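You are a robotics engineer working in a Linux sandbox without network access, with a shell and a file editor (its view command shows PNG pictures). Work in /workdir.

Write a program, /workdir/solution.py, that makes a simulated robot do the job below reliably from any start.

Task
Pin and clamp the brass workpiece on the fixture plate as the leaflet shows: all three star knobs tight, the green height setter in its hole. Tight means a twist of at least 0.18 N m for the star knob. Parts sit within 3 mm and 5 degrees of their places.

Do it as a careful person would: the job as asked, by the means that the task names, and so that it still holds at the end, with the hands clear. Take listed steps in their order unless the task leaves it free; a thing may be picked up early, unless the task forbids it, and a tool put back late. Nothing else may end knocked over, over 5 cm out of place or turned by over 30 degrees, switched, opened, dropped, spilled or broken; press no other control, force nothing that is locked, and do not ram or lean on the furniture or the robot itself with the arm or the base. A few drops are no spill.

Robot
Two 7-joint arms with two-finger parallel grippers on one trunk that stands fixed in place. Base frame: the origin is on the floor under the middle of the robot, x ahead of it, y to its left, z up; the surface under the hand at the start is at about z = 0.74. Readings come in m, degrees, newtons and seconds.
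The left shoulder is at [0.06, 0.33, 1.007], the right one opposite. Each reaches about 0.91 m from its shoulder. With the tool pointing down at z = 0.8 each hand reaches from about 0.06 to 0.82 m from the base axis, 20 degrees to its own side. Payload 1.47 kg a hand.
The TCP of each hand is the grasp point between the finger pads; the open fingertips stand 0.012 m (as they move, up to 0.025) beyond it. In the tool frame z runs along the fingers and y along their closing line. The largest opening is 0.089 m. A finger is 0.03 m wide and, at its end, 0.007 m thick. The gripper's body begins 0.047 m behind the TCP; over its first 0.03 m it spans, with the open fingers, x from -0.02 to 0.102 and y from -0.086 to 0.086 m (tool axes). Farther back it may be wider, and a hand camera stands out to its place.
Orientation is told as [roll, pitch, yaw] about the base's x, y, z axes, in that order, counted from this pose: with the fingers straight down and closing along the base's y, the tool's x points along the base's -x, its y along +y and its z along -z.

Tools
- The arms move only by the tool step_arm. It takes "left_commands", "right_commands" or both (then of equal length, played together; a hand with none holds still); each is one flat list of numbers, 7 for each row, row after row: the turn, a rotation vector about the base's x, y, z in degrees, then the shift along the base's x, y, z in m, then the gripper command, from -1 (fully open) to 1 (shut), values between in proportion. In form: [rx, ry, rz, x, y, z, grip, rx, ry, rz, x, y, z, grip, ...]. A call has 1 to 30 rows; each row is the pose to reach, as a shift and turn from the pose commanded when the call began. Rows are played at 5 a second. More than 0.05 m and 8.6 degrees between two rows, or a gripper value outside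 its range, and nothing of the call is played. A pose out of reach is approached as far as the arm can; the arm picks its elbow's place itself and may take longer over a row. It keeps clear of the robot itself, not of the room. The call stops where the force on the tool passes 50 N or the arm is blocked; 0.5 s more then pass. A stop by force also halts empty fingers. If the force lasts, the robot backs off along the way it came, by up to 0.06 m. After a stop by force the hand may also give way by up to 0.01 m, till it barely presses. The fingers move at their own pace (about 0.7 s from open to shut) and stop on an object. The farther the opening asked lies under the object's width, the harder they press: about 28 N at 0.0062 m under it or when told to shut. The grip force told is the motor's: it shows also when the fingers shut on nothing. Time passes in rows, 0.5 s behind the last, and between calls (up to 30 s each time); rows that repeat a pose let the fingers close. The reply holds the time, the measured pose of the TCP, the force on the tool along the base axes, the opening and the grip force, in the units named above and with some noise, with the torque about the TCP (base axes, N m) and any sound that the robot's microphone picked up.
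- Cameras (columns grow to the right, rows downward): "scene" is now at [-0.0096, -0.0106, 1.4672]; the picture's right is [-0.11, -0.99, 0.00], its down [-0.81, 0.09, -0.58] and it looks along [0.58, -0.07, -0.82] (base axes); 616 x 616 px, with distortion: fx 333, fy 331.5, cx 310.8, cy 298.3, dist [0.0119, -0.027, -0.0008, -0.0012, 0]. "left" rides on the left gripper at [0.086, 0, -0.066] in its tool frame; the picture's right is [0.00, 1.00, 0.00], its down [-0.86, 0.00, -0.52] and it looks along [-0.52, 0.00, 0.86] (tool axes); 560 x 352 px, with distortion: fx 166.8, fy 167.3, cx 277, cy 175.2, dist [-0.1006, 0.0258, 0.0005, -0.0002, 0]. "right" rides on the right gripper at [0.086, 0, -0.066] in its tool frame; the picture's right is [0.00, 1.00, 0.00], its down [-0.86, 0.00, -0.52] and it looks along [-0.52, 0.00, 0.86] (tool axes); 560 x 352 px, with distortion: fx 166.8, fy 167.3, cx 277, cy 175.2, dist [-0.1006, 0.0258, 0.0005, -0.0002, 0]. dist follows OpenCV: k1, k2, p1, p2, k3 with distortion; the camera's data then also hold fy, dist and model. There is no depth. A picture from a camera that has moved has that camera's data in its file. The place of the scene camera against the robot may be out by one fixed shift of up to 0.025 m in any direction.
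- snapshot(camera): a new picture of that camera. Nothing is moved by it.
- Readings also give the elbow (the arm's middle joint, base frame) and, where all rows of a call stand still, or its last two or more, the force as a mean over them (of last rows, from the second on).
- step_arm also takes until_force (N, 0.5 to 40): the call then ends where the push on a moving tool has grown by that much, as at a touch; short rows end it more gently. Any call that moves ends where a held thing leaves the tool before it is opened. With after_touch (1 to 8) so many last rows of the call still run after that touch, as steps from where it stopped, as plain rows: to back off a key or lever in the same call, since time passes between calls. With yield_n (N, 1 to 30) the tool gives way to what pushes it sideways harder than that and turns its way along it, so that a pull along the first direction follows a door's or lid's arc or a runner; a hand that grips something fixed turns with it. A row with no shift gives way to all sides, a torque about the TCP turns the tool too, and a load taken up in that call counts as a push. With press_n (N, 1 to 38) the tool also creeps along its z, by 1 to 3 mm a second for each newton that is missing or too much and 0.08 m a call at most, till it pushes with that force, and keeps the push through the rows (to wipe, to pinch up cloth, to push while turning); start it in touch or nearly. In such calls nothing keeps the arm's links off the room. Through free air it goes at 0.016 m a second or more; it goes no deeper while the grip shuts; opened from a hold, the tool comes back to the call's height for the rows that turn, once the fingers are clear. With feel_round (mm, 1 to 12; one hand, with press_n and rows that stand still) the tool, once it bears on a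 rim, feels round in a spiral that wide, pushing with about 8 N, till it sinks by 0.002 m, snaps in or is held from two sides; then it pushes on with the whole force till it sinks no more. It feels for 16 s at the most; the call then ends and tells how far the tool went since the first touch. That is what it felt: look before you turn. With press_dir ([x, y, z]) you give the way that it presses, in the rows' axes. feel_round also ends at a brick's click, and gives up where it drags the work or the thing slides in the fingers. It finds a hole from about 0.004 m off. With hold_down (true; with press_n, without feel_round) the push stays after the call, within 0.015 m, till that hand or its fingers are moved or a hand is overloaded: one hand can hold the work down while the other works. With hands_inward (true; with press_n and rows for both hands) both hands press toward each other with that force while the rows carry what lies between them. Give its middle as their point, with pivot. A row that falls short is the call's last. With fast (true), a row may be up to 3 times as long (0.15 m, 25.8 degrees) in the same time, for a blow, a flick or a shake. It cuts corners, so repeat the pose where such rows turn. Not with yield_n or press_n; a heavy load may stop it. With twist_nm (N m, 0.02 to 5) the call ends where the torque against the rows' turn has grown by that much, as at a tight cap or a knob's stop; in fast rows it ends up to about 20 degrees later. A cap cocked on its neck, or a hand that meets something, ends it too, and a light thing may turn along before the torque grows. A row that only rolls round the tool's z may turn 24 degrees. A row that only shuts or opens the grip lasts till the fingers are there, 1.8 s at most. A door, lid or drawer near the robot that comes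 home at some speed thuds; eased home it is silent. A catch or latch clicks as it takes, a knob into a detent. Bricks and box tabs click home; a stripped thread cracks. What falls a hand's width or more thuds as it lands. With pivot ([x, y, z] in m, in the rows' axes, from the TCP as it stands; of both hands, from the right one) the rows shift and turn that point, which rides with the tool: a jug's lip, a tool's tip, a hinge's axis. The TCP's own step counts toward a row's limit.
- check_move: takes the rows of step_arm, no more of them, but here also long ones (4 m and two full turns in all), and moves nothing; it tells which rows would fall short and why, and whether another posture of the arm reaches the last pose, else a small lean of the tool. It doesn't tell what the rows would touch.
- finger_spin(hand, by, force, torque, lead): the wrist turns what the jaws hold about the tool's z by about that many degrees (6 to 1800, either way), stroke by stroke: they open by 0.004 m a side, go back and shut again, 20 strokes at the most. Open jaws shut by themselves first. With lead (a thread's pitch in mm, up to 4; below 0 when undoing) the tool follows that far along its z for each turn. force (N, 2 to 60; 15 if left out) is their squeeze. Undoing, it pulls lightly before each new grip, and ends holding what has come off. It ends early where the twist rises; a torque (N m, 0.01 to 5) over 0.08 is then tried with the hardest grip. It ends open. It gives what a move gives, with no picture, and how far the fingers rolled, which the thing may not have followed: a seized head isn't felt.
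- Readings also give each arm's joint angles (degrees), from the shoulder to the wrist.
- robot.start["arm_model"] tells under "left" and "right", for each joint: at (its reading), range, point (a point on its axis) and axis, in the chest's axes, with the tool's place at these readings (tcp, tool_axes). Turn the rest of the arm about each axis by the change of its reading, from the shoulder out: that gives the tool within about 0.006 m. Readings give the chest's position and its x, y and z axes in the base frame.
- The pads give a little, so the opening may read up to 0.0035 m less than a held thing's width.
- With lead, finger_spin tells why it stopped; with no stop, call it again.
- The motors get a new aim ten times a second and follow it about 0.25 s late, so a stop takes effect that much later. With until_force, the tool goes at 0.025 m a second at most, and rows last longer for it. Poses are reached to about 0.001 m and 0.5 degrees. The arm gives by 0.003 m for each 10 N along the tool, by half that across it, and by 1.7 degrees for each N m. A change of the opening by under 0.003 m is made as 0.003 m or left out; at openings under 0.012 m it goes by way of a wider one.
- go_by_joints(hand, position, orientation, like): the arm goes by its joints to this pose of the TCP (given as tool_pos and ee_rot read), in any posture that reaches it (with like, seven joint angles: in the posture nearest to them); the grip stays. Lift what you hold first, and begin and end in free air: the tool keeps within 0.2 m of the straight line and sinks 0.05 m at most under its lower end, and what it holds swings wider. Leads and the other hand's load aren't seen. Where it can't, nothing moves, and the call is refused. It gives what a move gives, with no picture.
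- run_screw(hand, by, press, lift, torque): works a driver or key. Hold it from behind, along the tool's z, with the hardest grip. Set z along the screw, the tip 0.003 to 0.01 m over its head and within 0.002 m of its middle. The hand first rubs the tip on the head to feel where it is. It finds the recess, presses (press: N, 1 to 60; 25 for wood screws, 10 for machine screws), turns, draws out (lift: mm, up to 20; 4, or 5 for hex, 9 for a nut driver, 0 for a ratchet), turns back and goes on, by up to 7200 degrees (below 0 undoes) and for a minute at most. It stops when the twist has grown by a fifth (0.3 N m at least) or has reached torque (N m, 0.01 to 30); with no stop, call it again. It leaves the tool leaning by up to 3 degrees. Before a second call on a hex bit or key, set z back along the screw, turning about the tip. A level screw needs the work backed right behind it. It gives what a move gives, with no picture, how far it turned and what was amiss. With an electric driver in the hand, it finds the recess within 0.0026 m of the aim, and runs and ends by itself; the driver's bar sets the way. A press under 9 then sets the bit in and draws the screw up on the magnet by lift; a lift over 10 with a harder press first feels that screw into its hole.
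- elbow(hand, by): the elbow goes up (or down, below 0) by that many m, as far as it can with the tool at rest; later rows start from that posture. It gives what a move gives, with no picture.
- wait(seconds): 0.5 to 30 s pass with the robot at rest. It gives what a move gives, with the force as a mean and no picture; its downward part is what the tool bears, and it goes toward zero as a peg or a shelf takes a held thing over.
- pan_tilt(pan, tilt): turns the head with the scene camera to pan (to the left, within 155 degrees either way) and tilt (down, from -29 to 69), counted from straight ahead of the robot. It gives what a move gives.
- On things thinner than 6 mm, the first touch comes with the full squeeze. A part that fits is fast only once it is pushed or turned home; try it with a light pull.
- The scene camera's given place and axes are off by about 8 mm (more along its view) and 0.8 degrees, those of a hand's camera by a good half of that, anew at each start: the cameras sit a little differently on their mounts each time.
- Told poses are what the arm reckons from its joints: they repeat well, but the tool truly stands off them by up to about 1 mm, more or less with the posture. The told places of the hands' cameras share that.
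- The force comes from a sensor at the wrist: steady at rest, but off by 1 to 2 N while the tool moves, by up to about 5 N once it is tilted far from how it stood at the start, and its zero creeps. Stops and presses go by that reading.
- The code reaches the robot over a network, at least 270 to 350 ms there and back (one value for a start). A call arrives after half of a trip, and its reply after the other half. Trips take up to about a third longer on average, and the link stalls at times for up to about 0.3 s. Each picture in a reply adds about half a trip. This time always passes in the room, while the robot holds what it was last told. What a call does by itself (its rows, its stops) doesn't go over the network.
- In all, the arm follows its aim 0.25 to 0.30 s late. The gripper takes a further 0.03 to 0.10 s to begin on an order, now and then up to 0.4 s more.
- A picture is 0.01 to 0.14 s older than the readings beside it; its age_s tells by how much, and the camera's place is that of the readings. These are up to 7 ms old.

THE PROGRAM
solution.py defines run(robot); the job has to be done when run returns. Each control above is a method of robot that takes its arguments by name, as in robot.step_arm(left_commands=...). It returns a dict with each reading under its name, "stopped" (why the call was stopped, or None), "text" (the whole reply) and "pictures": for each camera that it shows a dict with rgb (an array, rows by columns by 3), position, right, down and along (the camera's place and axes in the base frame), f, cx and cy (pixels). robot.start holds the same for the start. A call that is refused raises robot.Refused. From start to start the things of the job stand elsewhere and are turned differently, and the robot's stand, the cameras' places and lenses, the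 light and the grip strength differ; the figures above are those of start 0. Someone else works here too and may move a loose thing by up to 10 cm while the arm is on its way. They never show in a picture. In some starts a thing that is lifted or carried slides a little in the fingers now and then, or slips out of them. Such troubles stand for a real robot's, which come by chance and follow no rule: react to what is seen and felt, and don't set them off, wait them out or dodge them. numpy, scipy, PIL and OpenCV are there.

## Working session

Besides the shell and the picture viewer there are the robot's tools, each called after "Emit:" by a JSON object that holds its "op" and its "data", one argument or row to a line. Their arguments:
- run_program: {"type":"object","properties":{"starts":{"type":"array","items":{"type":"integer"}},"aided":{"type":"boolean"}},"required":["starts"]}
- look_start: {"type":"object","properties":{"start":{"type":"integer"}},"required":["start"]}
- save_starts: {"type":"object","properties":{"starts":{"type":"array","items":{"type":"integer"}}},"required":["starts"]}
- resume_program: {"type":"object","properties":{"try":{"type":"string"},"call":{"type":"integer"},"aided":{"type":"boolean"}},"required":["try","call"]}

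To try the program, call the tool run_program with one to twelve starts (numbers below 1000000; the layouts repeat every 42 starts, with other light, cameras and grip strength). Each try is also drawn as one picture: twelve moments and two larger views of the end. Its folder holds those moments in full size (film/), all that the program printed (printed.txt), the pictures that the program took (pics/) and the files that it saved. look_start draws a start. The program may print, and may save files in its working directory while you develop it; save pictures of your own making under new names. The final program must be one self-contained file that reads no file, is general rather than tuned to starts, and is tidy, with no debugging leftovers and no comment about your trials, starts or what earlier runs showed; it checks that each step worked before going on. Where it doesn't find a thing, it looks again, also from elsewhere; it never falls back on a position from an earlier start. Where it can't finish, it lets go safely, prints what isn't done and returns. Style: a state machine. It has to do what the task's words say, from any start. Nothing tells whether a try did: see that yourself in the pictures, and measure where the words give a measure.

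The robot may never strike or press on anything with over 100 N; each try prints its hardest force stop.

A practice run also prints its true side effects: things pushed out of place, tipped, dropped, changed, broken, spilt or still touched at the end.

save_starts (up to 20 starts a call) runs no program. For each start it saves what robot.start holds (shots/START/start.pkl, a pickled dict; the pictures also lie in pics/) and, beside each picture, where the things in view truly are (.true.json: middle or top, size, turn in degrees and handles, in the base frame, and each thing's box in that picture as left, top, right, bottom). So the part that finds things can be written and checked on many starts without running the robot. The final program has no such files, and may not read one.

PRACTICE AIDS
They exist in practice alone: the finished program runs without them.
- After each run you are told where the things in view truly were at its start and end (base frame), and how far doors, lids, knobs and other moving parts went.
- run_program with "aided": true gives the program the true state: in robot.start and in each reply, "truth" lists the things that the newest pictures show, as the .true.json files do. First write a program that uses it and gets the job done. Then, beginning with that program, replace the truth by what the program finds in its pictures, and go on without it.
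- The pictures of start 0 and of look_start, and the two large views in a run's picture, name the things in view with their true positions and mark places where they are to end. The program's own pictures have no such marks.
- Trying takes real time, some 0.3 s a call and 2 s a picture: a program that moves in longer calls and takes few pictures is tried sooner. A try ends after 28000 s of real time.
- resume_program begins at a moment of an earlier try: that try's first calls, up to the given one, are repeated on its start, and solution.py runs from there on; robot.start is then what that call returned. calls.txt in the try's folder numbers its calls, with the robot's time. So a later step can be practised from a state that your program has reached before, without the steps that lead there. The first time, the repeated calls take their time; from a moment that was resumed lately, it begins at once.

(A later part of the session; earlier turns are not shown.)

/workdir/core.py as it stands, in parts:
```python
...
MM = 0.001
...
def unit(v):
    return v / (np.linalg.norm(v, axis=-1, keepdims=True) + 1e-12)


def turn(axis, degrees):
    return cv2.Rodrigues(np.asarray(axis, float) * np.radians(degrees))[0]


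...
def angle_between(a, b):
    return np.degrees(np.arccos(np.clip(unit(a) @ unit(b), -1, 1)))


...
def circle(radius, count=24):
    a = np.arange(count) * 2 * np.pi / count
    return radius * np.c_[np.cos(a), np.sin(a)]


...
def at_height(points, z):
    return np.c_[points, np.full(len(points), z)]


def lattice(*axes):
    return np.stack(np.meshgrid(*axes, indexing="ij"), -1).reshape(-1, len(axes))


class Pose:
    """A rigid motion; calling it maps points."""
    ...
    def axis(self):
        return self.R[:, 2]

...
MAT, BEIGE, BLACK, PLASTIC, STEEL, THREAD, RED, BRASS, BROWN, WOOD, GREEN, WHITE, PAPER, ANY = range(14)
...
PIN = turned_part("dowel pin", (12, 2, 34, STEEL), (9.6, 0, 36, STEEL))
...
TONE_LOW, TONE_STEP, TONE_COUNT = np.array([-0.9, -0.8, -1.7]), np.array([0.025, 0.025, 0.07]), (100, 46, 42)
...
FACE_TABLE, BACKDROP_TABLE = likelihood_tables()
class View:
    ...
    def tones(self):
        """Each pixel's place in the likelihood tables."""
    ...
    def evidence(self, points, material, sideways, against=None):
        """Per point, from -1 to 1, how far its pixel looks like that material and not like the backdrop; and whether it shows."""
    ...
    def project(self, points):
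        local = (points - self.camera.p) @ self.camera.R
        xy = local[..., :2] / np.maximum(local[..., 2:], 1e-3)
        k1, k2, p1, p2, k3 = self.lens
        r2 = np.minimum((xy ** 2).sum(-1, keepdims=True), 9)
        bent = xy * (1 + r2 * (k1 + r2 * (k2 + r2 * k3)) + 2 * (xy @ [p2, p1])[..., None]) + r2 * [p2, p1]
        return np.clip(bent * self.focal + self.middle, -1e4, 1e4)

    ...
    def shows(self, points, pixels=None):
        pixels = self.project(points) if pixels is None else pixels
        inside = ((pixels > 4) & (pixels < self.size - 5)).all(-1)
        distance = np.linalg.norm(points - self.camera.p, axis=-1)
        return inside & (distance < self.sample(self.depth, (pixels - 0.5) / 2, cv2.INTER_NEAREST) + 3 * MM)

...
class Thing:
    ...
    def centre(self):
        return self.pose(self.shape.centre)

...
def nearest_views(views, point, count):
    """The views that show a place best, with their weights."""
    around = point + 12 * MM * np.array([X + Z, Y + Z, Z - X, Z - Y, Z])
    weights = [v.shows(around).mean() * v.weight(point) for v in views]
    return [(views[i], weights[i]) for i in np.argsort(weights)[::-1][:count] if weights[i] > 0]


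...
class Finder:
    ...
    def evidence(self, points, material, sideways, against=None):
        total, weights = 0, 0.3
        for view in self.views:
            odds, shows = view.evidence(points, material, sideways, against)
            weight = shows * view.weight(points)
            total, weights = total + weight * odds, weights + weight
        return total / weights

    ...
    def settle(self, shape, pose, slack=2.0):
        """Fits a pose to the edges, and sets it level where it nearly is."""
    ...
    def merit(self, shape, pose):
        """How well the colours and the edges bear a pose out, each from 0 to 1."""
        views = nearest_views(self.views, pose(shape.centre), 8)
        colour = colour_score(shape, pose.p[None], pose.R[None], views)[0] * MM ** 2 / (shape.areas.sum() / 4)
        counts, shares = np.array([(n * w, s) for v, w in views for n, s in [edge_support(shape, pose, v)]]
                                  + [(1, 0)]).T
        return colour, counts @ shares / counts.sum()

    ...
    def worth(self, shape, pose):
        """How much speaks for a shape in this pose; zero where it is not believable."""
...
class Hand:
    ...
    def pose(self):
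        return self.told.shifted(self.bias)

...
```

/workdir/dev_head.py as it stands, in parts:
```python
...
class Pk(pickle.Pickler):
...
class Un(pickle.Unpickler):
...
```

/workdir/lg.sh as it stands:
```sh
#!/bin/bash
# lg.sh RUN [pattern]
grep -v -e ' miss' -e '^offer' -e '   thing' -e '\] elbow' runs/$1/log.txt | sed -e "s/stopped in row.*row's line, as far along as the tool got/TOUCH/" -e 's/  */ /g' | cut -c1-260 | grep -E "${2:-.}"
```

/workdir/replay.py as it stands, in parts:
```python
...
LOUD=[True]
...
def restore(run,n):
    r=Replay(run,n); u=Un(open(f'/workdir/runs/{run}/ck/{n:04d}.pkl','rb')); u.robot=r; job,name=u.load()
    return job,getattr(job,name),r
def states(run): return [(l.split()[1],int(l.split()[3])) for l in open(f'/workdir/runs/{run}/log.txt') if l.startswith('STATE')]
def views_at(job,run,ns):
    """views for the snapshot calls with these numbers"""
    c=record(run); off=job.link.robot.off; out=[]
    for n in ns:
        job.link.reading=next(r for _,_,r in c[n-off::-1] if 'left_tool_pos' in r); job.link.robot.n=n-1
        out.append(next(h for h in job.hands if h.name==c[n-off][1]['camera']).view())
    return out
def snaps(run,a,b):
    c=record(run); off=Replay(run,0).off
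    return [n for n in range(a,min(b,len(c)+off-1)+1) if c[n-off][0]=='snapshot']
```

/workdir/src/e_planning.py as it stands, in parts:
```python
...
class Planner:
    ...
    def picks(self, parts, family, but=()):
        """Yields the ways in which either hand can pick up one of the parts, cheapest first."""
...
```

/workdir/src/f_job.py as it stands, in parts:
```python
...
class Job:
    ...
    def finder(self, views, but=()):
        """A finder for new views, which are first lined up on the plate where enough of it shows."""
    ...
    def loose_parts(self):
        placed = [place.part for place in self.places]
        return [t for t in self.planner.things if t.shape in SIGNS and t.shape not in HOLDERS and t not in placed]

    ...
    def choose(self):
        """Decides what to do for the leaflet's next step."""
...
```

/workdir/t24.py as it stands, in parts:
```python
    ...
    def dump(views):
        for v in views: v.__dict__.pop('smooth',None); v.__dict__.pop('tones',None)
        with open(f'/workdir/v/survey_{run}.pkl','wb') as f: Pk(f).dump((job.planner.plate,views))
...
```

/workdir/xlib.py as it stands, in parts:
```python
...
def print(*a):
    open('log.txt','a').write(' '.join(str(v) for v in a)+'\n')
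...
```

```bash
cd /workdir && cat > t27.py <<'E'
"""dump post-drop search / survey views: t27.py RUN n_state n_next -> v/lost_RUN_n.pkl"""
from replay import *
LOUD[0]=False
run=sys.argv[1]
S=states(run)
for (name,n),(_,m) in zip(S,S[1:]):
    if n in map(int,sys.argv[2:]) and name in('search','survey'):
        job,state,robot=restore(run,n)
        V=views_at(job,run,snaps(run,n+1,m))
        job.link.reading={k:v for k,v in job.link.reading.items() if k!='pictures'}
        for v in V: v.arms=[(s,p) for s,p in v.arms]
        with open(f'/workdir/v/lost_{run}_{n}.pkl','wb') as f: Pk(f).dump((job,name,V))
        print(run,n,name,len(V))
E
python3 t27.py 019_start157 63 73 156 168; python3 t27.py 019_start161 94 108; python3 t27.py 019_start223 94 105; python3 t27.py 019_start213 455 467; for s in 157 161 223; do echo == $s; grep -E '^offer dowel|^STATE (search|survey)' runs/019_start$s/log.txt | awk '/STATE/{c++} c>=1 && c<=4' | awk '/STATE/ || $NF>0.004' | head -30; done
```

```text
019_start157 63 search 5
019_start157 73 survey 20
019_start157 156 search 5
019_start157 168 survey 20
019_start161 94 search 5
019_start161 108 survey 20
019_start223 94 search 5
019_start223 105 survey 20
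019_start213 455 search 5
019_start213 467 survey 20
== 157
STATE search 130.2 63 29
offer dowel pin [ 0.5397 -0.0597  0.7417] 85 4.0 0.18 0.23 0.005
offer dowel pin [ 0.5395 -0.0616  0.7458] 90 0.1 0.11 0.23 0.006
offer dowel pin [ 0.5644 -0.0479  0.7486] 78 0.2 0.06 0.37 0.008
offer dowel pin [ 0.5611 -0.0487  0.748 ] 100 0.1 0.11 0.29 0.010
STATE survey 145.8 73 31
offer dowel pin [0.7099 0.0064 0.7574] 0 0.0 0.49 0.65 0.247
offer dowel pin [ 0.5429 -0.0682  0.7468] 56 5.6 0.17 0.40 0.009
STATE search 319.3 156 58
offer dowel pin [ 0.5373 -0.0597  0.753 ] 17 5.1 0.17 0.28 0.005
offer dowel pin [ 0.5407 -0.0604  0.7442] 80 3.7 0.21 0.29 0.010
offer dowel pin [ 0.565  -0.0476  0.7476] 101 0.9 0.11 0.29 0.009
STATE survey 339.9 168 60
offer dowel pin [ 0.5491 -0.0566  0.7601] 85 3.4 0.24 0.44 0.027
offer dowel pin [ 0.5466 -0.0575  0.7593] 90 3.7 0.17 0.40 0.014
offer dowel pin [ 0.5476 -0.0621  0.747 ] 72 3.0 0.14 0.41 0.014
offer dowel pin [ 0.5468 -0.0621  0.7464] 111 4.5 0.13 0.40 0.009
== 161
STATE search 191.2 94 33
offer dowel pin [0.5942 0.0129 0.7627] 0 0.3 -0.11 0.70 0.020
STATE survey 214.2 108 35
offer dowel pin [ 0.7125 -0.2786  0.7447] 91 1.7 0.34 0.20 0.011
offer dowel pin [ 0.713  -0.2778  0.7424] 94 4.7 0.34 0.24 0.008
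offer dowel pin [ 0.7127 -0.2781  0.744 ] 90 2.1 0.35 0.21 0.012
offer dowel pin [ 0.7127 -0.2795  0.7442] 80 4.0 0.32 0.24 0.009
offer dowel pin [ 0.7128 -0.2908  0.7429] 85 4.1 0.41 0.21 0.009
offer dowel pin [ 0.7131 -0.2911  0.7421] 94 4.9 0.38 0.23 0.008
offer dowel pin [ 0.7128 -0.2924  0.7434] 99 5.0 0.39 0.24 0.009
offer dowel pin [ 0.7127 -0.2909  0.7427] 88 3.6 0.39 0.21 0.009
offer dowel pin [ 0.713  -0.2306  0.743 ] 90 3.0 0.21 0.24 0.008
offer dowel pin [ 0.7129 -0.2305  0.743 ] 88 3.1 0.21 0.23 0.007
offer dowel pin [ 0.713  -0.2518  0.743 ] 93 3.9 0.20 0.23 0.005
STATE survey 293.1 157 55
offer dowel pin [ 0.8078 -0.165   0.7464] 83 1.3 0.08 0.41 0.013
offer dowel pin [ 0.8074 -0.1665  0.7492] 109 1.8 0.08 0.34 0.008
offer dowel pin [ 0.8289 -0.1698  0.7482] 85 1.2 0.05 0.37 0.006
offer dowel pin [0.5942 0.0125 0.762 ] 0 1.0 -0.11 0.69 0.013
STATE survey 393.3 208 78
== 223
STATE search 176.7 94 34
offer dowel pin [ 0.383  -0.0648  0.7476] 89 1.4 0.12 0.34 0.013
offer dowel pin [ 0.3857 -0.0666  0.7459] 87 0.2 0.21 0.16 0.005
offer dowel pin [ 0.3827 -0.0695  0.7474] 89 1.4 0.16 0.40 0.023
offer dowel pin [ 0.3825 -0.0681  0.7471] 87 0.5 0.16 0.36 0.021
offer dowel pin [0.5438 0.0644 0.7627] 0 0.3 -0.18 0.76 0.017
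STATE survey 196.4 105 36
offer dowel pin [ 0.6636 -0.2478  0.7433] 96 4.5 0.31 0.22 0.007
offer dowel pin [ 0.6638 -0.2491  0.7425] 87 4.2 0.31 0.24 0.008
offer dowel pin [ 0.6637 -0.2288  0.7433] 87 3.4 0.25 0.22 0.007
offer dowel pin [ 0.6638 -0.2299  0.7426] 91 3.9 0.26 0.23 0.007
STATE survey 271.3 154 57
offer dowel pin [0.792  0.4112 0.7459] 101 3.2 0.11 0.43 0.012
offer dowel pin [0.7889 0.4125 0.7434] 83 4.5 0.11 0.46 0.010
offer dowel pin [0.79   0.412  0.7446] 95 2.8 0.12 0.46 0.017
offer dowel pin [0.7884 0.4116 0.745 ] 78 4.2 0.10 0.44 0.009
STATE survey 365.1 203 79
```

```bash
cd /workdir && cat > t28.py <<'E'
from replay import *
def load(run,n):
    u=Un(open(f'/workdir/v/lost_019_start{run}_{n}.pkl','rb')); u.robot=None; return u.load()
CASES=[(157,156,(0.552,-0.057,0.762)),(157,63,(0.552,-0.057,0.762)),(161,94,(0.557,0.02,0.774)),(223,94,(0.515,0.126,0.774)),(213,455,(0.593,-0.185,0.767))]
if __name__=='__main__':
    rows=[]
    for run,n,c in CASES:
        job,name,V=load(run,n); ims=[]
        for v in V:
            p=v.project(np.array(c)); k=3.0 if run!=213 else 2
            ims.append(cv2.warpAffine(v.rgb,np.array([[k,0,120-k*p[0]],[0,k,100-k*p[1]]]),(240,200),flags=cv2.INTER_CUBIC))
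        rows.append(np.hstack(ims))
    cv2.imwrite('/workdir/v/a.png',np.vstack(rows)[...,::-1])
E
python3 t28.py
```

```text
(no output)
```

View /workdir/v/a.png

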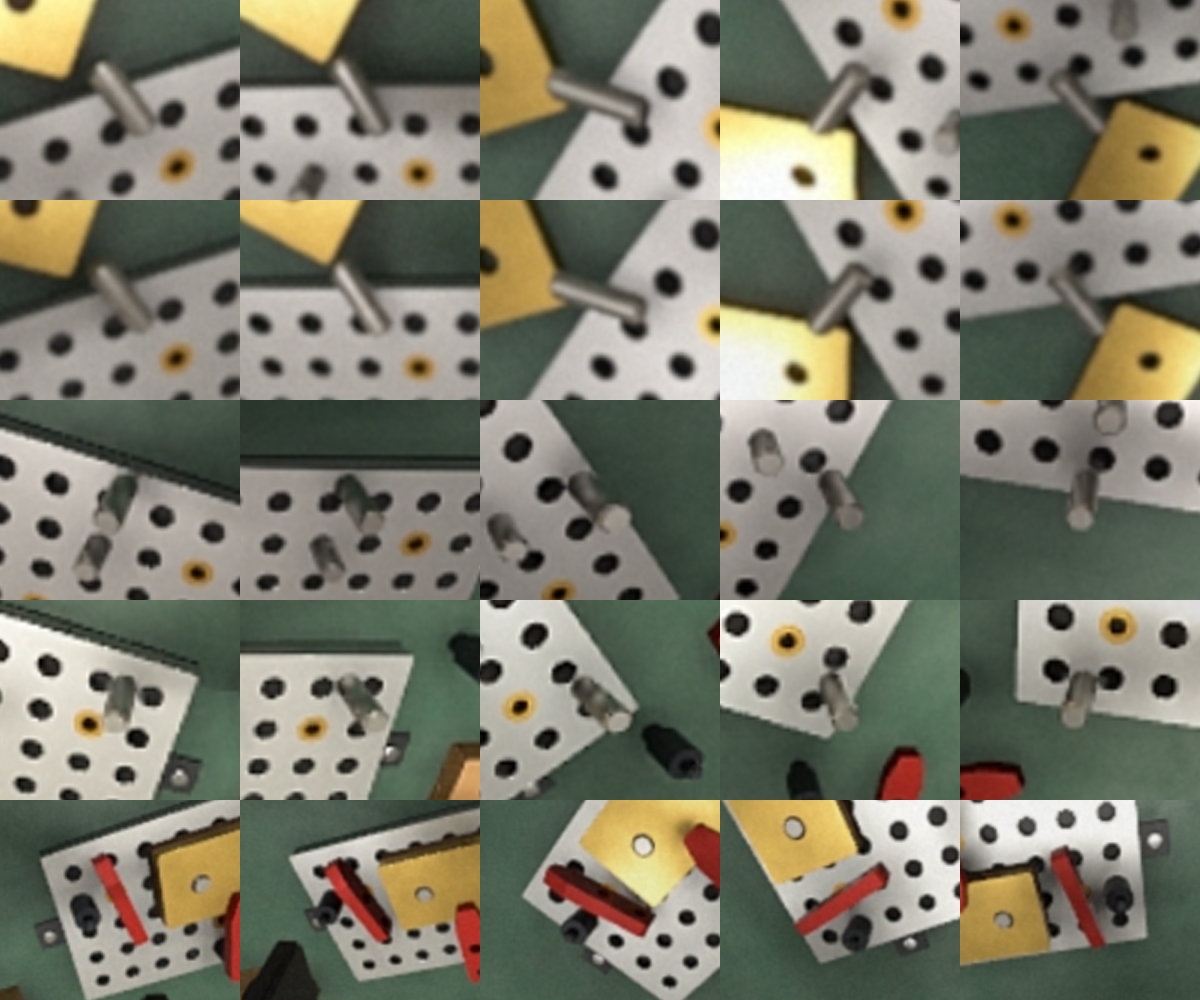

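```bash
cd /workdir && cat > t29.py <<'E'
from t28 import *
for run,n,c in [(157,156,(0.552,-0.057,0.762)),(157,63,(0.552,-0.057,0.762)),(157,168,(0.552,-0.057,0.762)),(161,94,(0.557,0.02,0.774)),(161,108,(0.557,0.02,0.774)),(223,94,(0.515,0.126,0.774)),(223,105,(0.515,0.126,0.774))]:
    job,name,V=load(run,n); c=np.array(c)
    F=job.finder(V); LOUD[0]=False
    if run==157: starts=[Pose(c-R@PIN.centre,R) for y in range(0,180,15) for R in [turn(Z,y)@turn(X,90)]]
    else: starts=[Pose(c-PIN.centre)]
    best=max((F.settle(PIN,p) for p in starts),key=lambda p:F.merit(PIN,p)[1])
    print(run,n,best(PIN.centre).round(4),int(angle_between(best.axis,Z)),np.round(F.merit(PIN,best),2),'worth %.3f'%(F.worth(PIN,best)/PIN.areas.sum()))
    low,high=c[:2]-0.17,c[:2]+0.17
    step=2.5*MM; xs,ys=(np.arange(a,b,step) for a,b in zip(low,high)); grid=lattice(xs,ys); near=np.linalg.norm(grid-c[:2],axis=1)<0.012
    for sw in (0,1):
        o=[]
        for h in (6,11,22,27,36,44,52):
            e=cv2.GaussianBlur(np.maximum(F.evidence(at_height(grid,F.ground.level+h*MM),STEEL,sw),0).reshape(len(xs),-1),(0,0),3*MM/step*.8)
            pk=(e==cv2.dilate(e,np.ones((7,7)))).ravel(); e=e.ravel(); m=e[near].max()
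            o.append('%d:%.2f(#%d)'%(h,m,(e[pk]>m).sum()))
        print('    ',sw,*o)
E
python3 t29.py
```

```text
157 156 [ 0.5521 -0.0572  0.7618] 86 [0.1  0.52] worth 0.000
     0 6:0.55(#1) 11:0.49(#1) 22:0.51(#0) 27:0.44(#0) 36:0.27(#0) 44:0.08(#2) 52:0.00(#27)
     1 6:0.39(#1) 11:0.46(#1) 22:0.29(#1) 27:0.14(#0) 36:0.03(#7) 44:0.00(#18) 52:0.00(#13)
157 63 [ 0.5512 -0.0559  0.7618] 88 [0.15 0.55] worth 0.000
     0 6:0.44(#1) 11:0.38(#1) 22:0.57(#0) 27:0.41(#0) 36:0.24(#0) 44:0.08(#1) 52:0.00(#17)
     1 6:0.30(#1) 11:0.26(#1) 22:0.29(#0) 27:0.08(#1) 36:0.00(#13) 44:0.00(#10) 52:0.00(#14)
157 168 [ 0.5514 -0.0558  0.7611] 86 [0.19 0.53] worth 0.000
     0 6:0.20(#0) 11:0.18(#0) 22:0.65(#0) 27:0.51(#1) 36:0.09(#0) 44:0.06(#0) 52:0.02(#3)
     1 6:0.29(#1) 11:0.22(#1) 22:0.29(#1) 27:0.07(#1) 36:0.00(#0) 44:0.00(#0) 52:0.00(#0)
161 94 [0.5581 0.0186 0.7745] 0 [0.04 0.69] worth 0.080
     0 6:0.00(#39) 11:0.00(#41) 22:0.15(#1) 27:0.14(#0) 36:0.20(#0) 44:0.53(#0) 52:0.38(#0)
     1 6:0.00(#37) 11:0.01(#20) 22:0.26(#0) 27:0.20(#0) 36:0.26(#0) 44:0.25(#0) 52:0.01(#3)
161 108 [0.5583 0.0188 0.7742] 0 [-0.08  0.7 ] worth 0.036
     0 6:0.00(#16) 11:0.01(#11) 22:0.01(#5) 27:0.01(#5) 36:0.02(#1) 44:0.04(#1) 52:0.00(#4)
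     1 6:0.00(#45) 11:0.00(#25) 22:0.00(#13) 27:0.00(#10) 36:0.00(#8) 44:0.00(#8) 52:0.00(#11)
223 94 [0.516  0.1262 0.7743] 0 [0.02 0.74] worth 0.117
     0 6:0.00(#40) 11:0.00(#45) 22:0.41(#0) 27:0.38(#0) 36:0.53(#0) 44:0.55(#0) 52:0.30(#0)
     1 6:0.00(#59) 11:0.00(#32) 22:0.32(#0) 27:0.24(#0) 36:0.20(#0) 44:0.07(#1) 52:0.02(#3)
223 105 [0.5162 0.1263 0.7742] 0 [-0.07  0.79] worth 0.101
     0 6:0.00(#18) 11:0.00(#13) 22:0.28(#0) 27:0.21(#0) 36:0.28(#0) 44:0.26(#0) 52:0.08(#0)
     1 6:0.00(#47) 11:0.00(#31) 22:0.10(#0) 27:0.07(#0) 36:0.08(#0) 44:0.00(#0) 52:0.00(#0)
```

```bash
cd /workdir && cat > t30.py <<'E'
from t28 import *
for run,n,c in [(161,94,(0.5581,0.0186,0.774)),(161,108,(0.5581,0.0186,0.774)),(223,94,(0.516,0.1262,0.774)),(223,105,(0.516,0.1262,0.774))]:
    job,name,V=load(run,n); c=np.array(c)
    F=job.finder(V); LOUD[0]=False
    p=F.settle(PIN,Pose(c-PIN.centre))
    rows=[]
    for v,w in nearest_views(V,c,8):
        pts=p(PIN.skin); nr=PIN.normals@p.R.T; f=(unit(v.camera.p-pts)*nr).sum(1); ok=(f>0.3)&v.shows(pts)
        px=v.project(pts[ok]); u,vv=(px+.5).astype(int).T; t=v.tones[vv,u]; sw=(nr[ok,2]<.5).astype(int)
        tone=(np.array(np.unravel_index(t,TONE_COUNT)).T+.5)*TONE_STEP+TONE_LOW
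        odds,_=v.evidence(pts[ok],STEEL,sw)
        rows.append(np.c_[tone,sw,v.backdrop[vv//2,u//2],odds,FACE_TABLE[STEEL,sw,t],FACE_TABLE[WHITE,0,t],FACE_TABLE[WHITE,1,t]])
    r=np.concatenate(rows)
    for sw in (0,1):
        for b in np.unique(r[:,4]):
            m=(r[:,3]==sw)&(r[:,4]==b)
            if m.sum()>5: print(run,n,'sw',sw,'back',int(b),m.sum(),'tone',r[m,:3].mean(0).round(2),r[m,:3].std(0).round(2),'odds %.2f steel %.1f whiteup %.1f whiteside %.1f'%tuple(r[m,5:].mean(0)))
E
python3 t30.py
```

```text
161 94 sw 0 back 0 18 tone [0.2  0.09 0.31] [0.04 0.01 0.13] odds 0.90 steel 7.1 whiteup 5.0 whiteside 4.7
161 94 sw 0 back 11 20 tone [0.25 0.1  0.59] [0.01 0.01 0.1 ] odds 0.16 steel 6.8 whiteup 6.3 whiteside 2.4
161 94 sw 0 back 13 7 tone [0.24 0.11 0.71] [0.02 0.01 0.13] odds -0.23 steel 6.0 whiteup 7.3 whiteside 2.4
161 94 sw 1 back 0 20 tone [0.25 0.07 0.18] [0.02 0.01 0.14] odds 1.00 steel 4.5 whiteup 4.1 whiteside 3.3
161 94 sw 1 back 11 210 tone [0.21 0.08 0.02] [0.06 0.03 0.23] odds 0.02 steel 5.0 whiteup 3.0 whiteside 4.3
161 94 sw 1 back 13 102 tone [ 0.19  0.06 -0.  ] [0.06 0.03 0.19] odds -0.16 steel 5.3 whiteup 2.3 whiteside 4.6
161 108 sw 0 back 0 18 tone [0.16 0.05 0.22] [0.04 0.02 0.08] odds 0.49 steel 5.8 whiteup 2.1 whiteside 4.9
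161 108 sw 0 back 11 19 tone [0.22 0.14 0.81] [0.01 0.03 0.21] odds -0.70 steel 4.0 whiteup 7.5 whiteside 1.5
161 108 sw 0 back 13 34 tone [0.23 0.09 0.47] [0.02 0.02 0.17] odds 0.14 steel 7.1 whiteup 5.8 whiteside 3.5
161 108 sw 1 back 0 69 tone [ 0.1   0.01 -0.16] [0.07 0.03 0.15] odds 0.71 steel 6.3 whiteup -0.8 whiteside 5.0
161 108 sw 1 back 11 249 tone [ 0.19  0.06 -0.09] [0.05 0.03 0.25] odds 0.17 steel 5.2 whiteup 1.8 whiteside 4.6
161 108 sw 1 back 13 188 tone [ 0.14  0.03 -0.12] [0.07 0.04 0.24] odds -0.08 steel 5.4 whiteup 0.0 whiteside 4.9
223 94 sw 0 back 0 10 tone [0.19 0.07 0.27] [0.04 0.02 0.08] odds 0.79 steel 6.9 whiteup 4.1 whiteside 4.7
223 94 sw 0 back 11 15 tone [0.25 0.09 0.51] [0.02 0.03 0.06] odds 0.42 steel 6.9 whiteup 5.6 whiteside 2.5
223 94 sw 0 back 13 20 tone [0.23 0.1  0.49] [0.02 0.02 0.16] odds 0.02 steel 6.6 whiteup 6.5 whiteside 3.1
223 94 sw 1 back 11 269 tone [0.22 0.08 0.06] [0.03 0.02 0.18] odds 0.09 steel 4.9 whiteup 3.9 whiteside 4.1
223 94 sw 1 back 13 72 tone [0.23 0.07 0.08] [0.04 0.02 0.21] odds -0.36 steel 4.8 whiteup 3.2 whiteside 3.8
223 105 sw 0 back 0 11 tone [0.17 0.07 0.26] [0.05 0.02 0.1 ] odds 0.53 steel 6.2 whiteup 3.3 whiteside 5.0
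223 105 sw 0 back 11 39 tone [0.24 0.1  0.52] [0.01 0.02 0.12] odds 0.08 steel 6.8 whiteup 6.7 whiteside 2.9
223 105 sw 0 back 13 22 tone [0.24 0.11 0.54] [0.03 0.04 0.26] odds -0.27 steel 5.5 whiteup 6.2 whiteside 2.3
223 105 sw 1 back 0 36 tone [ 0.15  0.02 -0.07] [0.06 0.05 0.28] odds 0.78 steel 4.9 whiteup 0.5 whiteside 4.2
223 105 sw 1 back 11 347 tone [0.21 0.06 0.01] [0.05 0.04 0.22] odds 0.06 steel 4.8 whiteup 3.0 whiteside 4.1
223 105 sw 1 back 13 170 tone [ 0.2   0.04 -0.09] [0.05 0.04 0.2 ] odds -0.11 steel 5.2 whiteup 1.4 whiteside 3.7
```

```bash
cd /workdir && for s in 160 217 211; do echo == $s; ./lg.sh 019_start$s 'DROP|TROUBLE|PLAN|STATE (search|survey|finish)' | awk '/DROP/{n=NR} {a[NR]=$0} END{for(i=n;i<n+9;i++)print a[i]}' | cut -c1-170; done
```

```text
== 160
DROP dowel pin [ 0.542 -0.035 0.787] plate [ 0.568 -0.06 0.741]
TROUBLE test drop dowel pin 
STATE search 351.8 184 57
PLAN left pin None 0.4 left [ 0.4478 -0.0824 0.7615] 
PLAN left pin None 1.1 right [ 0.4291 -0.021 0.7541] 
PLAN left pin None 0.6 left [ 0.4491 -0.1311 0.7615] 
PLAN left pin None 0.3 right [ 0.4175 -0.0001 0.7615] 
PLAN left pin None 0.3 left [ 0.4175 -0.0451 0.7615] 
PLAN left pin None 0.3 left [ 0.4175 -0.0001 0.7615] 
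== 217
DROP heel post [ 0.656 -0.003 0.861] plate [ 0.619 -0.011 0.74 ]
TROUBLE test drop heel post 
STATE search 429.8 228 51
PLAN far post far post 1.6 right [0.5355 0.0418 0.7607] 
PLAN left post None 4.2 right [0.7221 0.0176 0.7485] 
PLAN left post left post 3.2 right [ 0.4688 -0.0356 0.7486] handover
PLAN right post None 1.3 left [0.7342 0.051 0.7447] 
PLAN right post None 0.5 right [ 0.4838 -0.0456 0.7447] 
PLAN right post None 0.6 right [ 0.4838 -0.1206 0.7447] 
== 211
DROP workpiece [ 0.532 -0.028 0.827] plate [ 0.567 -0.009 0.74 ]
TROUBLE test drop workpiece 
STATE search 588.2 307 102
PLAN workpiece None 1.0 left [0.4129 0.0352 0.7446] 
PLAN workpiece None 1.2 left [ 0.4547 -0.1728 0.7541] 
PLAN workpiece None 1.0 right [0.4316 0.0456 0.7545] 
PLAN workpiece None 1.4 left [ 0.4266 -0.1594 0.7545] 
PLAN workpiece None 1.0 right [0.4316 0.0456 0.7545] 
PLAN workpiece None 1.1 left [ 0.4266 -0.1594 0.7545] 
```

```bash
cd /workdir && for s in 160 217 211; do grep -E '^STATE|^PLAN' runs/019_start$s/log.txt | grep -B1 -m${M:-12} PLAN | grep -A1 choose | paste - - - | cut -c1-130 | tail -8; echo; done; cat > t31.py <<'E'
from replay import *
def ck(run,n):
    u=Un(open(f'/workdir/runs/{run}/ck/{n:04d}.pkl','rb')); u.robot=None; job,name=u.load(); job.link.robot=SimpleNamespace(n=n); return job
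def draw(job,name,extra=()):
    P=job.planner; im=np.full((800,800,3),60,np.uint8); c=P.plate.p
    px=lambda p:(np.c_[400-(p[:,1]-c[1])*1600,400-(p[:,0]-c[0])*1600]).astype(int)
    for i,t in enumerate(sorted(P.things,key=lambda t:t.centre[2])):
        col=tuple(int(v) for v in np.random.default_rng(len(t.shape.name)*7+ord(t.shape.name[-1])).integers(90,255,3))
        for p in px(t.cloud): cv2.circle(im,tuple(p.tolist()),1,col,-1)
    for pts in extra:
        for p in px(pts): cv2.circle(im,tuple(p.tolist()),1,(0,0,255),-1)
    return im
E
```

```text
STATE choose 460.3 227 90	PLAN left pin None 0.6 left [ 0.4491 -0.1311  0.7615] 	--
STATE choose 500.7 243 103	PLAN left pin None 0.3 right [ 0.4175 -0.0001  0.7615] 	--
STATE choose 543.6 260 116	PLAN left pin None 0.3 left [ 0.4175 -0.0451  0.7615] 	--
STATE choose 583.7 275 129	PLAN left pin None 0.3 left [ 0.4175 -0.0001  0.7615] 	--
STATE choose 617.6 288 142	PLAN left pin None 0.3 left [ 0.4175 -0.0451  0.7615] 	--
STATE choose 655.0 302 155	PLAN left pin None 0.2 left [ 0.4175 -0.0001  0.7615] 	--
STATE choose 686.5 313 168	PLAN left pin None 0.3 left [ 0.4175 -0.0451  0.7615] 	--
STATE choose 725.4 330 180	PLAN left pin None 0.3 left [ 0.4175 -0.0001  0.7615] 	

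STATE choose 297.7 164 42	PLAN workpiece workpiece 1.5 right [ 0.5109 -0.029   0.7525] 	--
STATE choose 355.3 193 44	PLAN far post far post 1.2 left [0.572  0.2311 0.7607] 	--
STATE choose 399.3 215 49	PLAN far post far post 1.2 left [0.529  0.313  0.7607] 	--
STATE choose 449.2 239 53	PLAN far post far post 1.6 right [0.5355 0.0418 0.7607] 	--
STATE choose 512.7 268 72	PLAN left post None 4.2 right [0.7221 0.0176 0.7485] 	--
STATE choose 538.1 279 76	PLAN left post left post 3.2 right [ 0.4688 -0.0356  0.7486] handover	--
STATE choose 612.2 318 81	PLAN right post None 1.3 left [0.7342 0.051  0.7447] 	--
STATE choose 643.7 330 90	PLAN right post None 0.5 right [ 0.4838 -0.0456  0.7447] 	

STATE choose 614.6 322 103	PLAN workpiece None 1.0 left [0.4129 0.0352 0.7446] 	--
STATE choose 646.8 337 105	PLAN workpiece None 1.2 left [ 0.4547 -0.1728  0.7541] 	--
STATE choose 674.7 351 108	PLAN workpiece None 1.0 right [0.4316 0.0456 0.7545] 	--
STATE choose 710.1 369 110	PLAN workpiece None 1.4 left [ 0.4266 -0.1594  0.7545] 	--
STATE choose 741.9 386 112	PLAN workpiece None 1.0 right [0.4316 0.0456 0.7545] 	--
STATE choose 772.0 401 114	PLAN workpiece None 1.1 left [ 0.4266 -0.1594  0.7545] 	--
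STATE choose 802.8 417 116	PLAN workpiece None 1.1 left [0.4316 0.0456 0.7545] 	--
STATE choose 829.7 433 118	PLAN workpiece None 1.0 left [ 0.4266 -0.1594  0.7545] 	
```

```bash
cd /workdir && cat > t32.py <<'E'
from t31 import *
ims=[]
for run,n in (('019_start160',195),('019_start217',318),('019_start211',322)):
    n=[m for s,m in states(run) if s=='choose' and m>=n][0]
    job=ck(run,n); P=job.planner
    ims.append(cv2.resize(draw(job,''),(520,520),interpolation=cv2.INTER_AREA))
    place=next(p for p in job.places if not p.done)
    for t in job.loose_parts():
        if t.shape is place.shape:
            print(run,n,t.shape.name,t.centre.round(4),t.pose.axis.round(2),'any',next(P.picks([t],any_grasps),(None,))[0])
    t0=time.process_time()
    try: job.choose()
    except Trouble as e: print('TROUBLE',e)
    print('cpu',time.process_time()-t0)
cv2.imwrite('/workdir/v/a.png',np.hstack(ims))
E
python3 t32.py
```

```text
019_start160 197 dowel pin [ 0.5375 -0.0501  0.7499] [ 0.7  -0.69 -0.21] any None
TROUBLE no way to grip a dowel pin
cpu 32.572290421999995
019_start217 318 heel post [ 0.6352 -0.0181  0.7634] [-0.26 -0.95 -0.17] any None
TROUBLE no way to grip a heel post
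cpu 21.635186495999996
019_start211 322 workpiece [ 0.4639 -0.0583  0.7446] [0. 0. 1.] any None
TROUBLE no way to grip a workpiece
cpu 2.588301586
```

View /workdir/v/a.png

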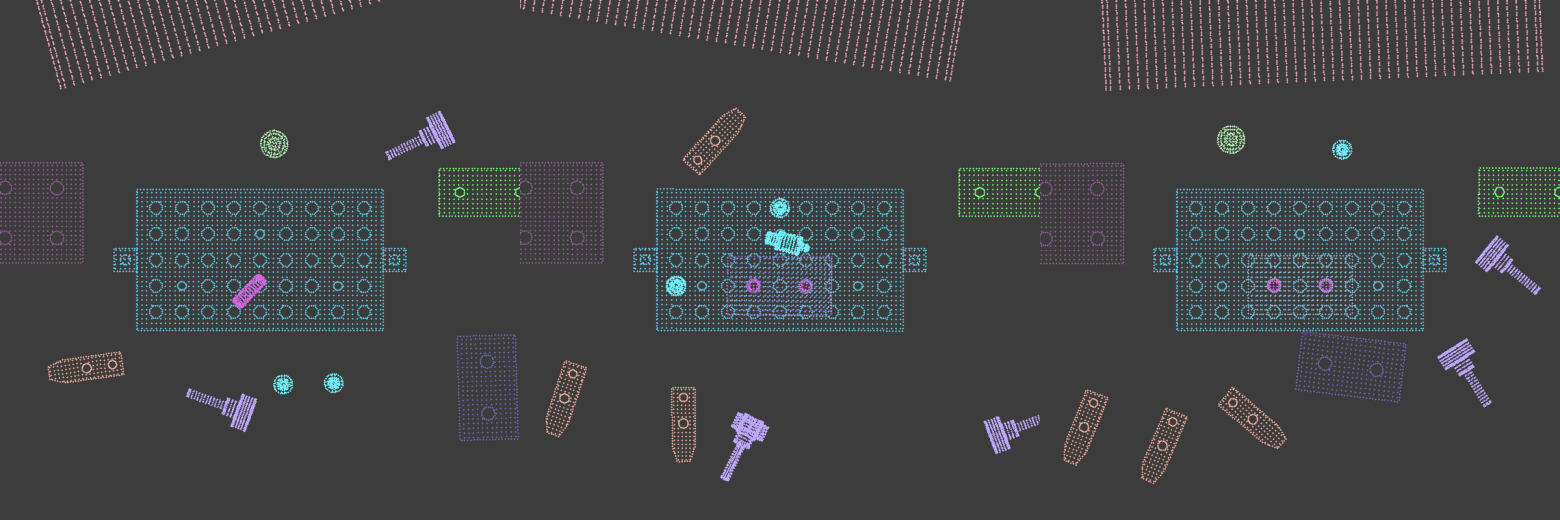

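```bash
cd /workdir && sed -n 75,200p src/a_geometry.py; python3 t27.py 019_start160 184 2>&1 | tail -1; ls -la runs/019_start160/calls.pkl; free -g | head -2; grep -n "def calls" -A14 common.py
```

```text
    def __call__(self, points):
        return np.asarray(points) @ self.R.T + self.p

    def __matmul__(self, other):
        return Pose(self(other.p), self.R @ other.R)

    @property
    def inverse(self):
        return Pose(-self.R.T @ self.p, self.R.T)

    @property
    def axis(self):
        return self.R[:, 2]

    def shifted(self, by):
        return Pose(self.p + by, self.R)

    def turned(self, matrix, about):
        return Pose(about + matrix @ (self.p - about), matrix @ self.R)


class Solid:
    """A convex prism along z, given in millimetres."""

    def __init__(self, outline, low, high, colour=0):
        self.outline = np.array(outline, float) * MM
        self.low, self.high, self.colour = low * MM, high * MM, colour
        self.sides = np.roll(self.outline, -1, 0) - self.outline
        self.normals = unit(self.sides[:, ::-1] * [1, -1])
        self.planes = np.r_[at_height(self.normals, 0), [Z, -Z]]
        self.limits = np.r_[(self.normals * self.outline).sum(1), self.high, -self.low]

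    def depth(self, points):
        """How far points lie inside; below zero outside."""
        return (self.limits - points @ self.planes.T).min(-1)

    def entry(self, eye, rays, inset=0.0):
        """The multiples of the rays from the eye at which they enter; infinite for a miss."""
        rate = rays @ self.planes.T
        ratio = (self.limits - inset - self.planes @ eye) / np.where(np.abs(rate) < 1e-12, 1e-12, rate)
        enters = np.where(rate < 0, ratio, 0).max(-1)
        leaves = np.where(rate >= 0, ratio, np.inf).min(-1)
        return np.where(leaves > np.maximum(enters, 0), enters, np.inf)

    @property
    def corners(self):
        return np.r_[at_height(self.outline, self.low), at_height(self.outline, self.high)]

    def rim(self, step):
        """Evenly spaced points round the outline, with their tangents."""
        lengths = np.linalg.norm(self.sides, axis=1)
        ends = np.cumsum(lengths)
        count = max(12, int(ends[-1] / step))
        way = (np.arange(count) + 0.5) * ends[-1] / count
        side = np.searchsorted(ends, way)
        tangents = unit(self.sides)[side]
        return self.outline[side] + tangents * (way - ends[side] + lengths[side])[:, None], tangents


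class Shape:
    """A union of solids with through holes: its edges as seen, and points on its skin."""

    def __init__(self, name, solids, holes=(), step=2.0, round_=False):
        self.name, self.solids, self.round, self.step = name, solids, round_, step * MM
        self.holes = np.array(holes, float).reshape(-1, 3) * MM
        self.height = max(s.high for s in solids)
        corners = np.concatenate([s.outline for s in solids])
        self.centre = np.r_[(corners.min(0) + corners.max(0)) / 2, self.height / 2]
        rims, skin = [], []
        for index, solid in enumerate(solids):
            flat, along = solid.rim(self.step)
            outward = at_height(along[:, ::-1] * [1, -1], 0)
            inner = lattice(*(np.arange(a + self.step * 0.75, b, self.step * 1.5)
                              for a, b in zip(solid.outline.min(0), solid.outline.max(0))))
            inner = inner[solid.depth(at_height(inner, (solid.low + solid.high) / 2)) > 0]
            for earlier in solids[:index]:
                if (earlier.low, earlier.high) == (solid.low, solid.high):
                    inner = inner[earlier.depth(at_height(inner, (solid.low + solid.high) / 2)) <= 0]
            for x, y, radius in self.holes:
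                inner = inner[np.hypot(*(inner - [x, y]).T) > radius + MM]
            for z, way in ((solid.low, -Z), (solid.high, Z)):
                points = at_height(flat, z)
                rims.append(np.c_[points, at_height(along, 0)][self.free(points + 0.2 * MM * (outward - way))
                                                               & self.free(points + 0.2 * MM * way)])
                traits = [*way, solid.colour, (1.5 * self.step) ** 2]
                skin.append(np.c_[at_height(inner, z), np.tile(traits, (len(inner), 1))])
            levels = self.levels(solid, 1.5 * self.step)
            area = np.linalg.norm(solid.sides, axis=1).sum() * (solid.high - solid.low) / len(flat) / len(levels)
            for z in levels:
                skin.append(np.c_[at_height(flat, z), outward, np.tile([solid.colour, area], (len(flat), 1))])
        for (x, y, radius), z in itertools.product(self.holes, (0, self.height)):
            ring = circle(1, 20)
            rims.append(np.c_[at_height(ring * radius + [x, y], z), at_height(ring[:, ::-1] * [-1, 1], 0)])
        self.rims = np.concatenate(rims)
        skin = np.concatenate(skin)
        skin = skin[self.free(skin[:, :3] + 0.2 * MM * skin[:, 3:6])]
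        self.skin, self.normals = skin[:, :3], skin[:, 3:6]
        self.colours, self.areas = skin[:, 6].astype(int), skin[:, 7]
        self.cloud = np.r_[self.skin, self.rims[:, :3]]
        self.radius = np.linalg.norm(self.cloud - self.centre, axis=1).max()

    @staticmethod
    def levels(solid, step):
        count = max(1, round((solid.high - solid.low) / step))
        return solid.low + (np.arange(count) + 0.5) * (solid.high - solid.low) / count

    def free(self, points):
        return self.gap(points) >= 0

    def gap(self, points):
        """About how far points lie outside; below zero inside."""
        return -np.max([s.depth(points) for s in self.solids], 0)

    def hides(self, eye, points):
        return np.any([s.entry(eye, points - eye, 0.1 * MM) < 1 for s in self.solids], 0)

    def edges(self, eye):
        """Points and tangents of the rims and flanks that show from an eye in the shape's frame."""
        found = [self.rims]
        for solid in self.solids:
            facing = ((eye[:2] - solid.outline) * solid.normals).sum(1) > 0
            for corner in solid.outline[facing != np.roll(facing, 1)]:
                found.append([[*corner, z, 0, 0, 1] for z in self.levels(solid, self.step)])
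        found = np.concatenate(found)
        found = found[~self.hides(eye, found[:, :3])]
        return found[:, :3], found[:, 3:]
019_start160 184 search 5
-rw-r--r-- 1 agent agent 602895474 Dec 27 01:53 runs/019_start160/calls.pkl
               total        used        free      shared  buff/cache   available
Mem:               3           0           2           0           1           3
25:def calls(d):
26-    out=[]
27-    with open(f'/workdir/runs/{d}/calls.pkl','rb') as f:
28-        while True:
29-            try: out.append(pickle.load(f))
30-            except (EOFError,pickle.UnpicklingError): return out
```

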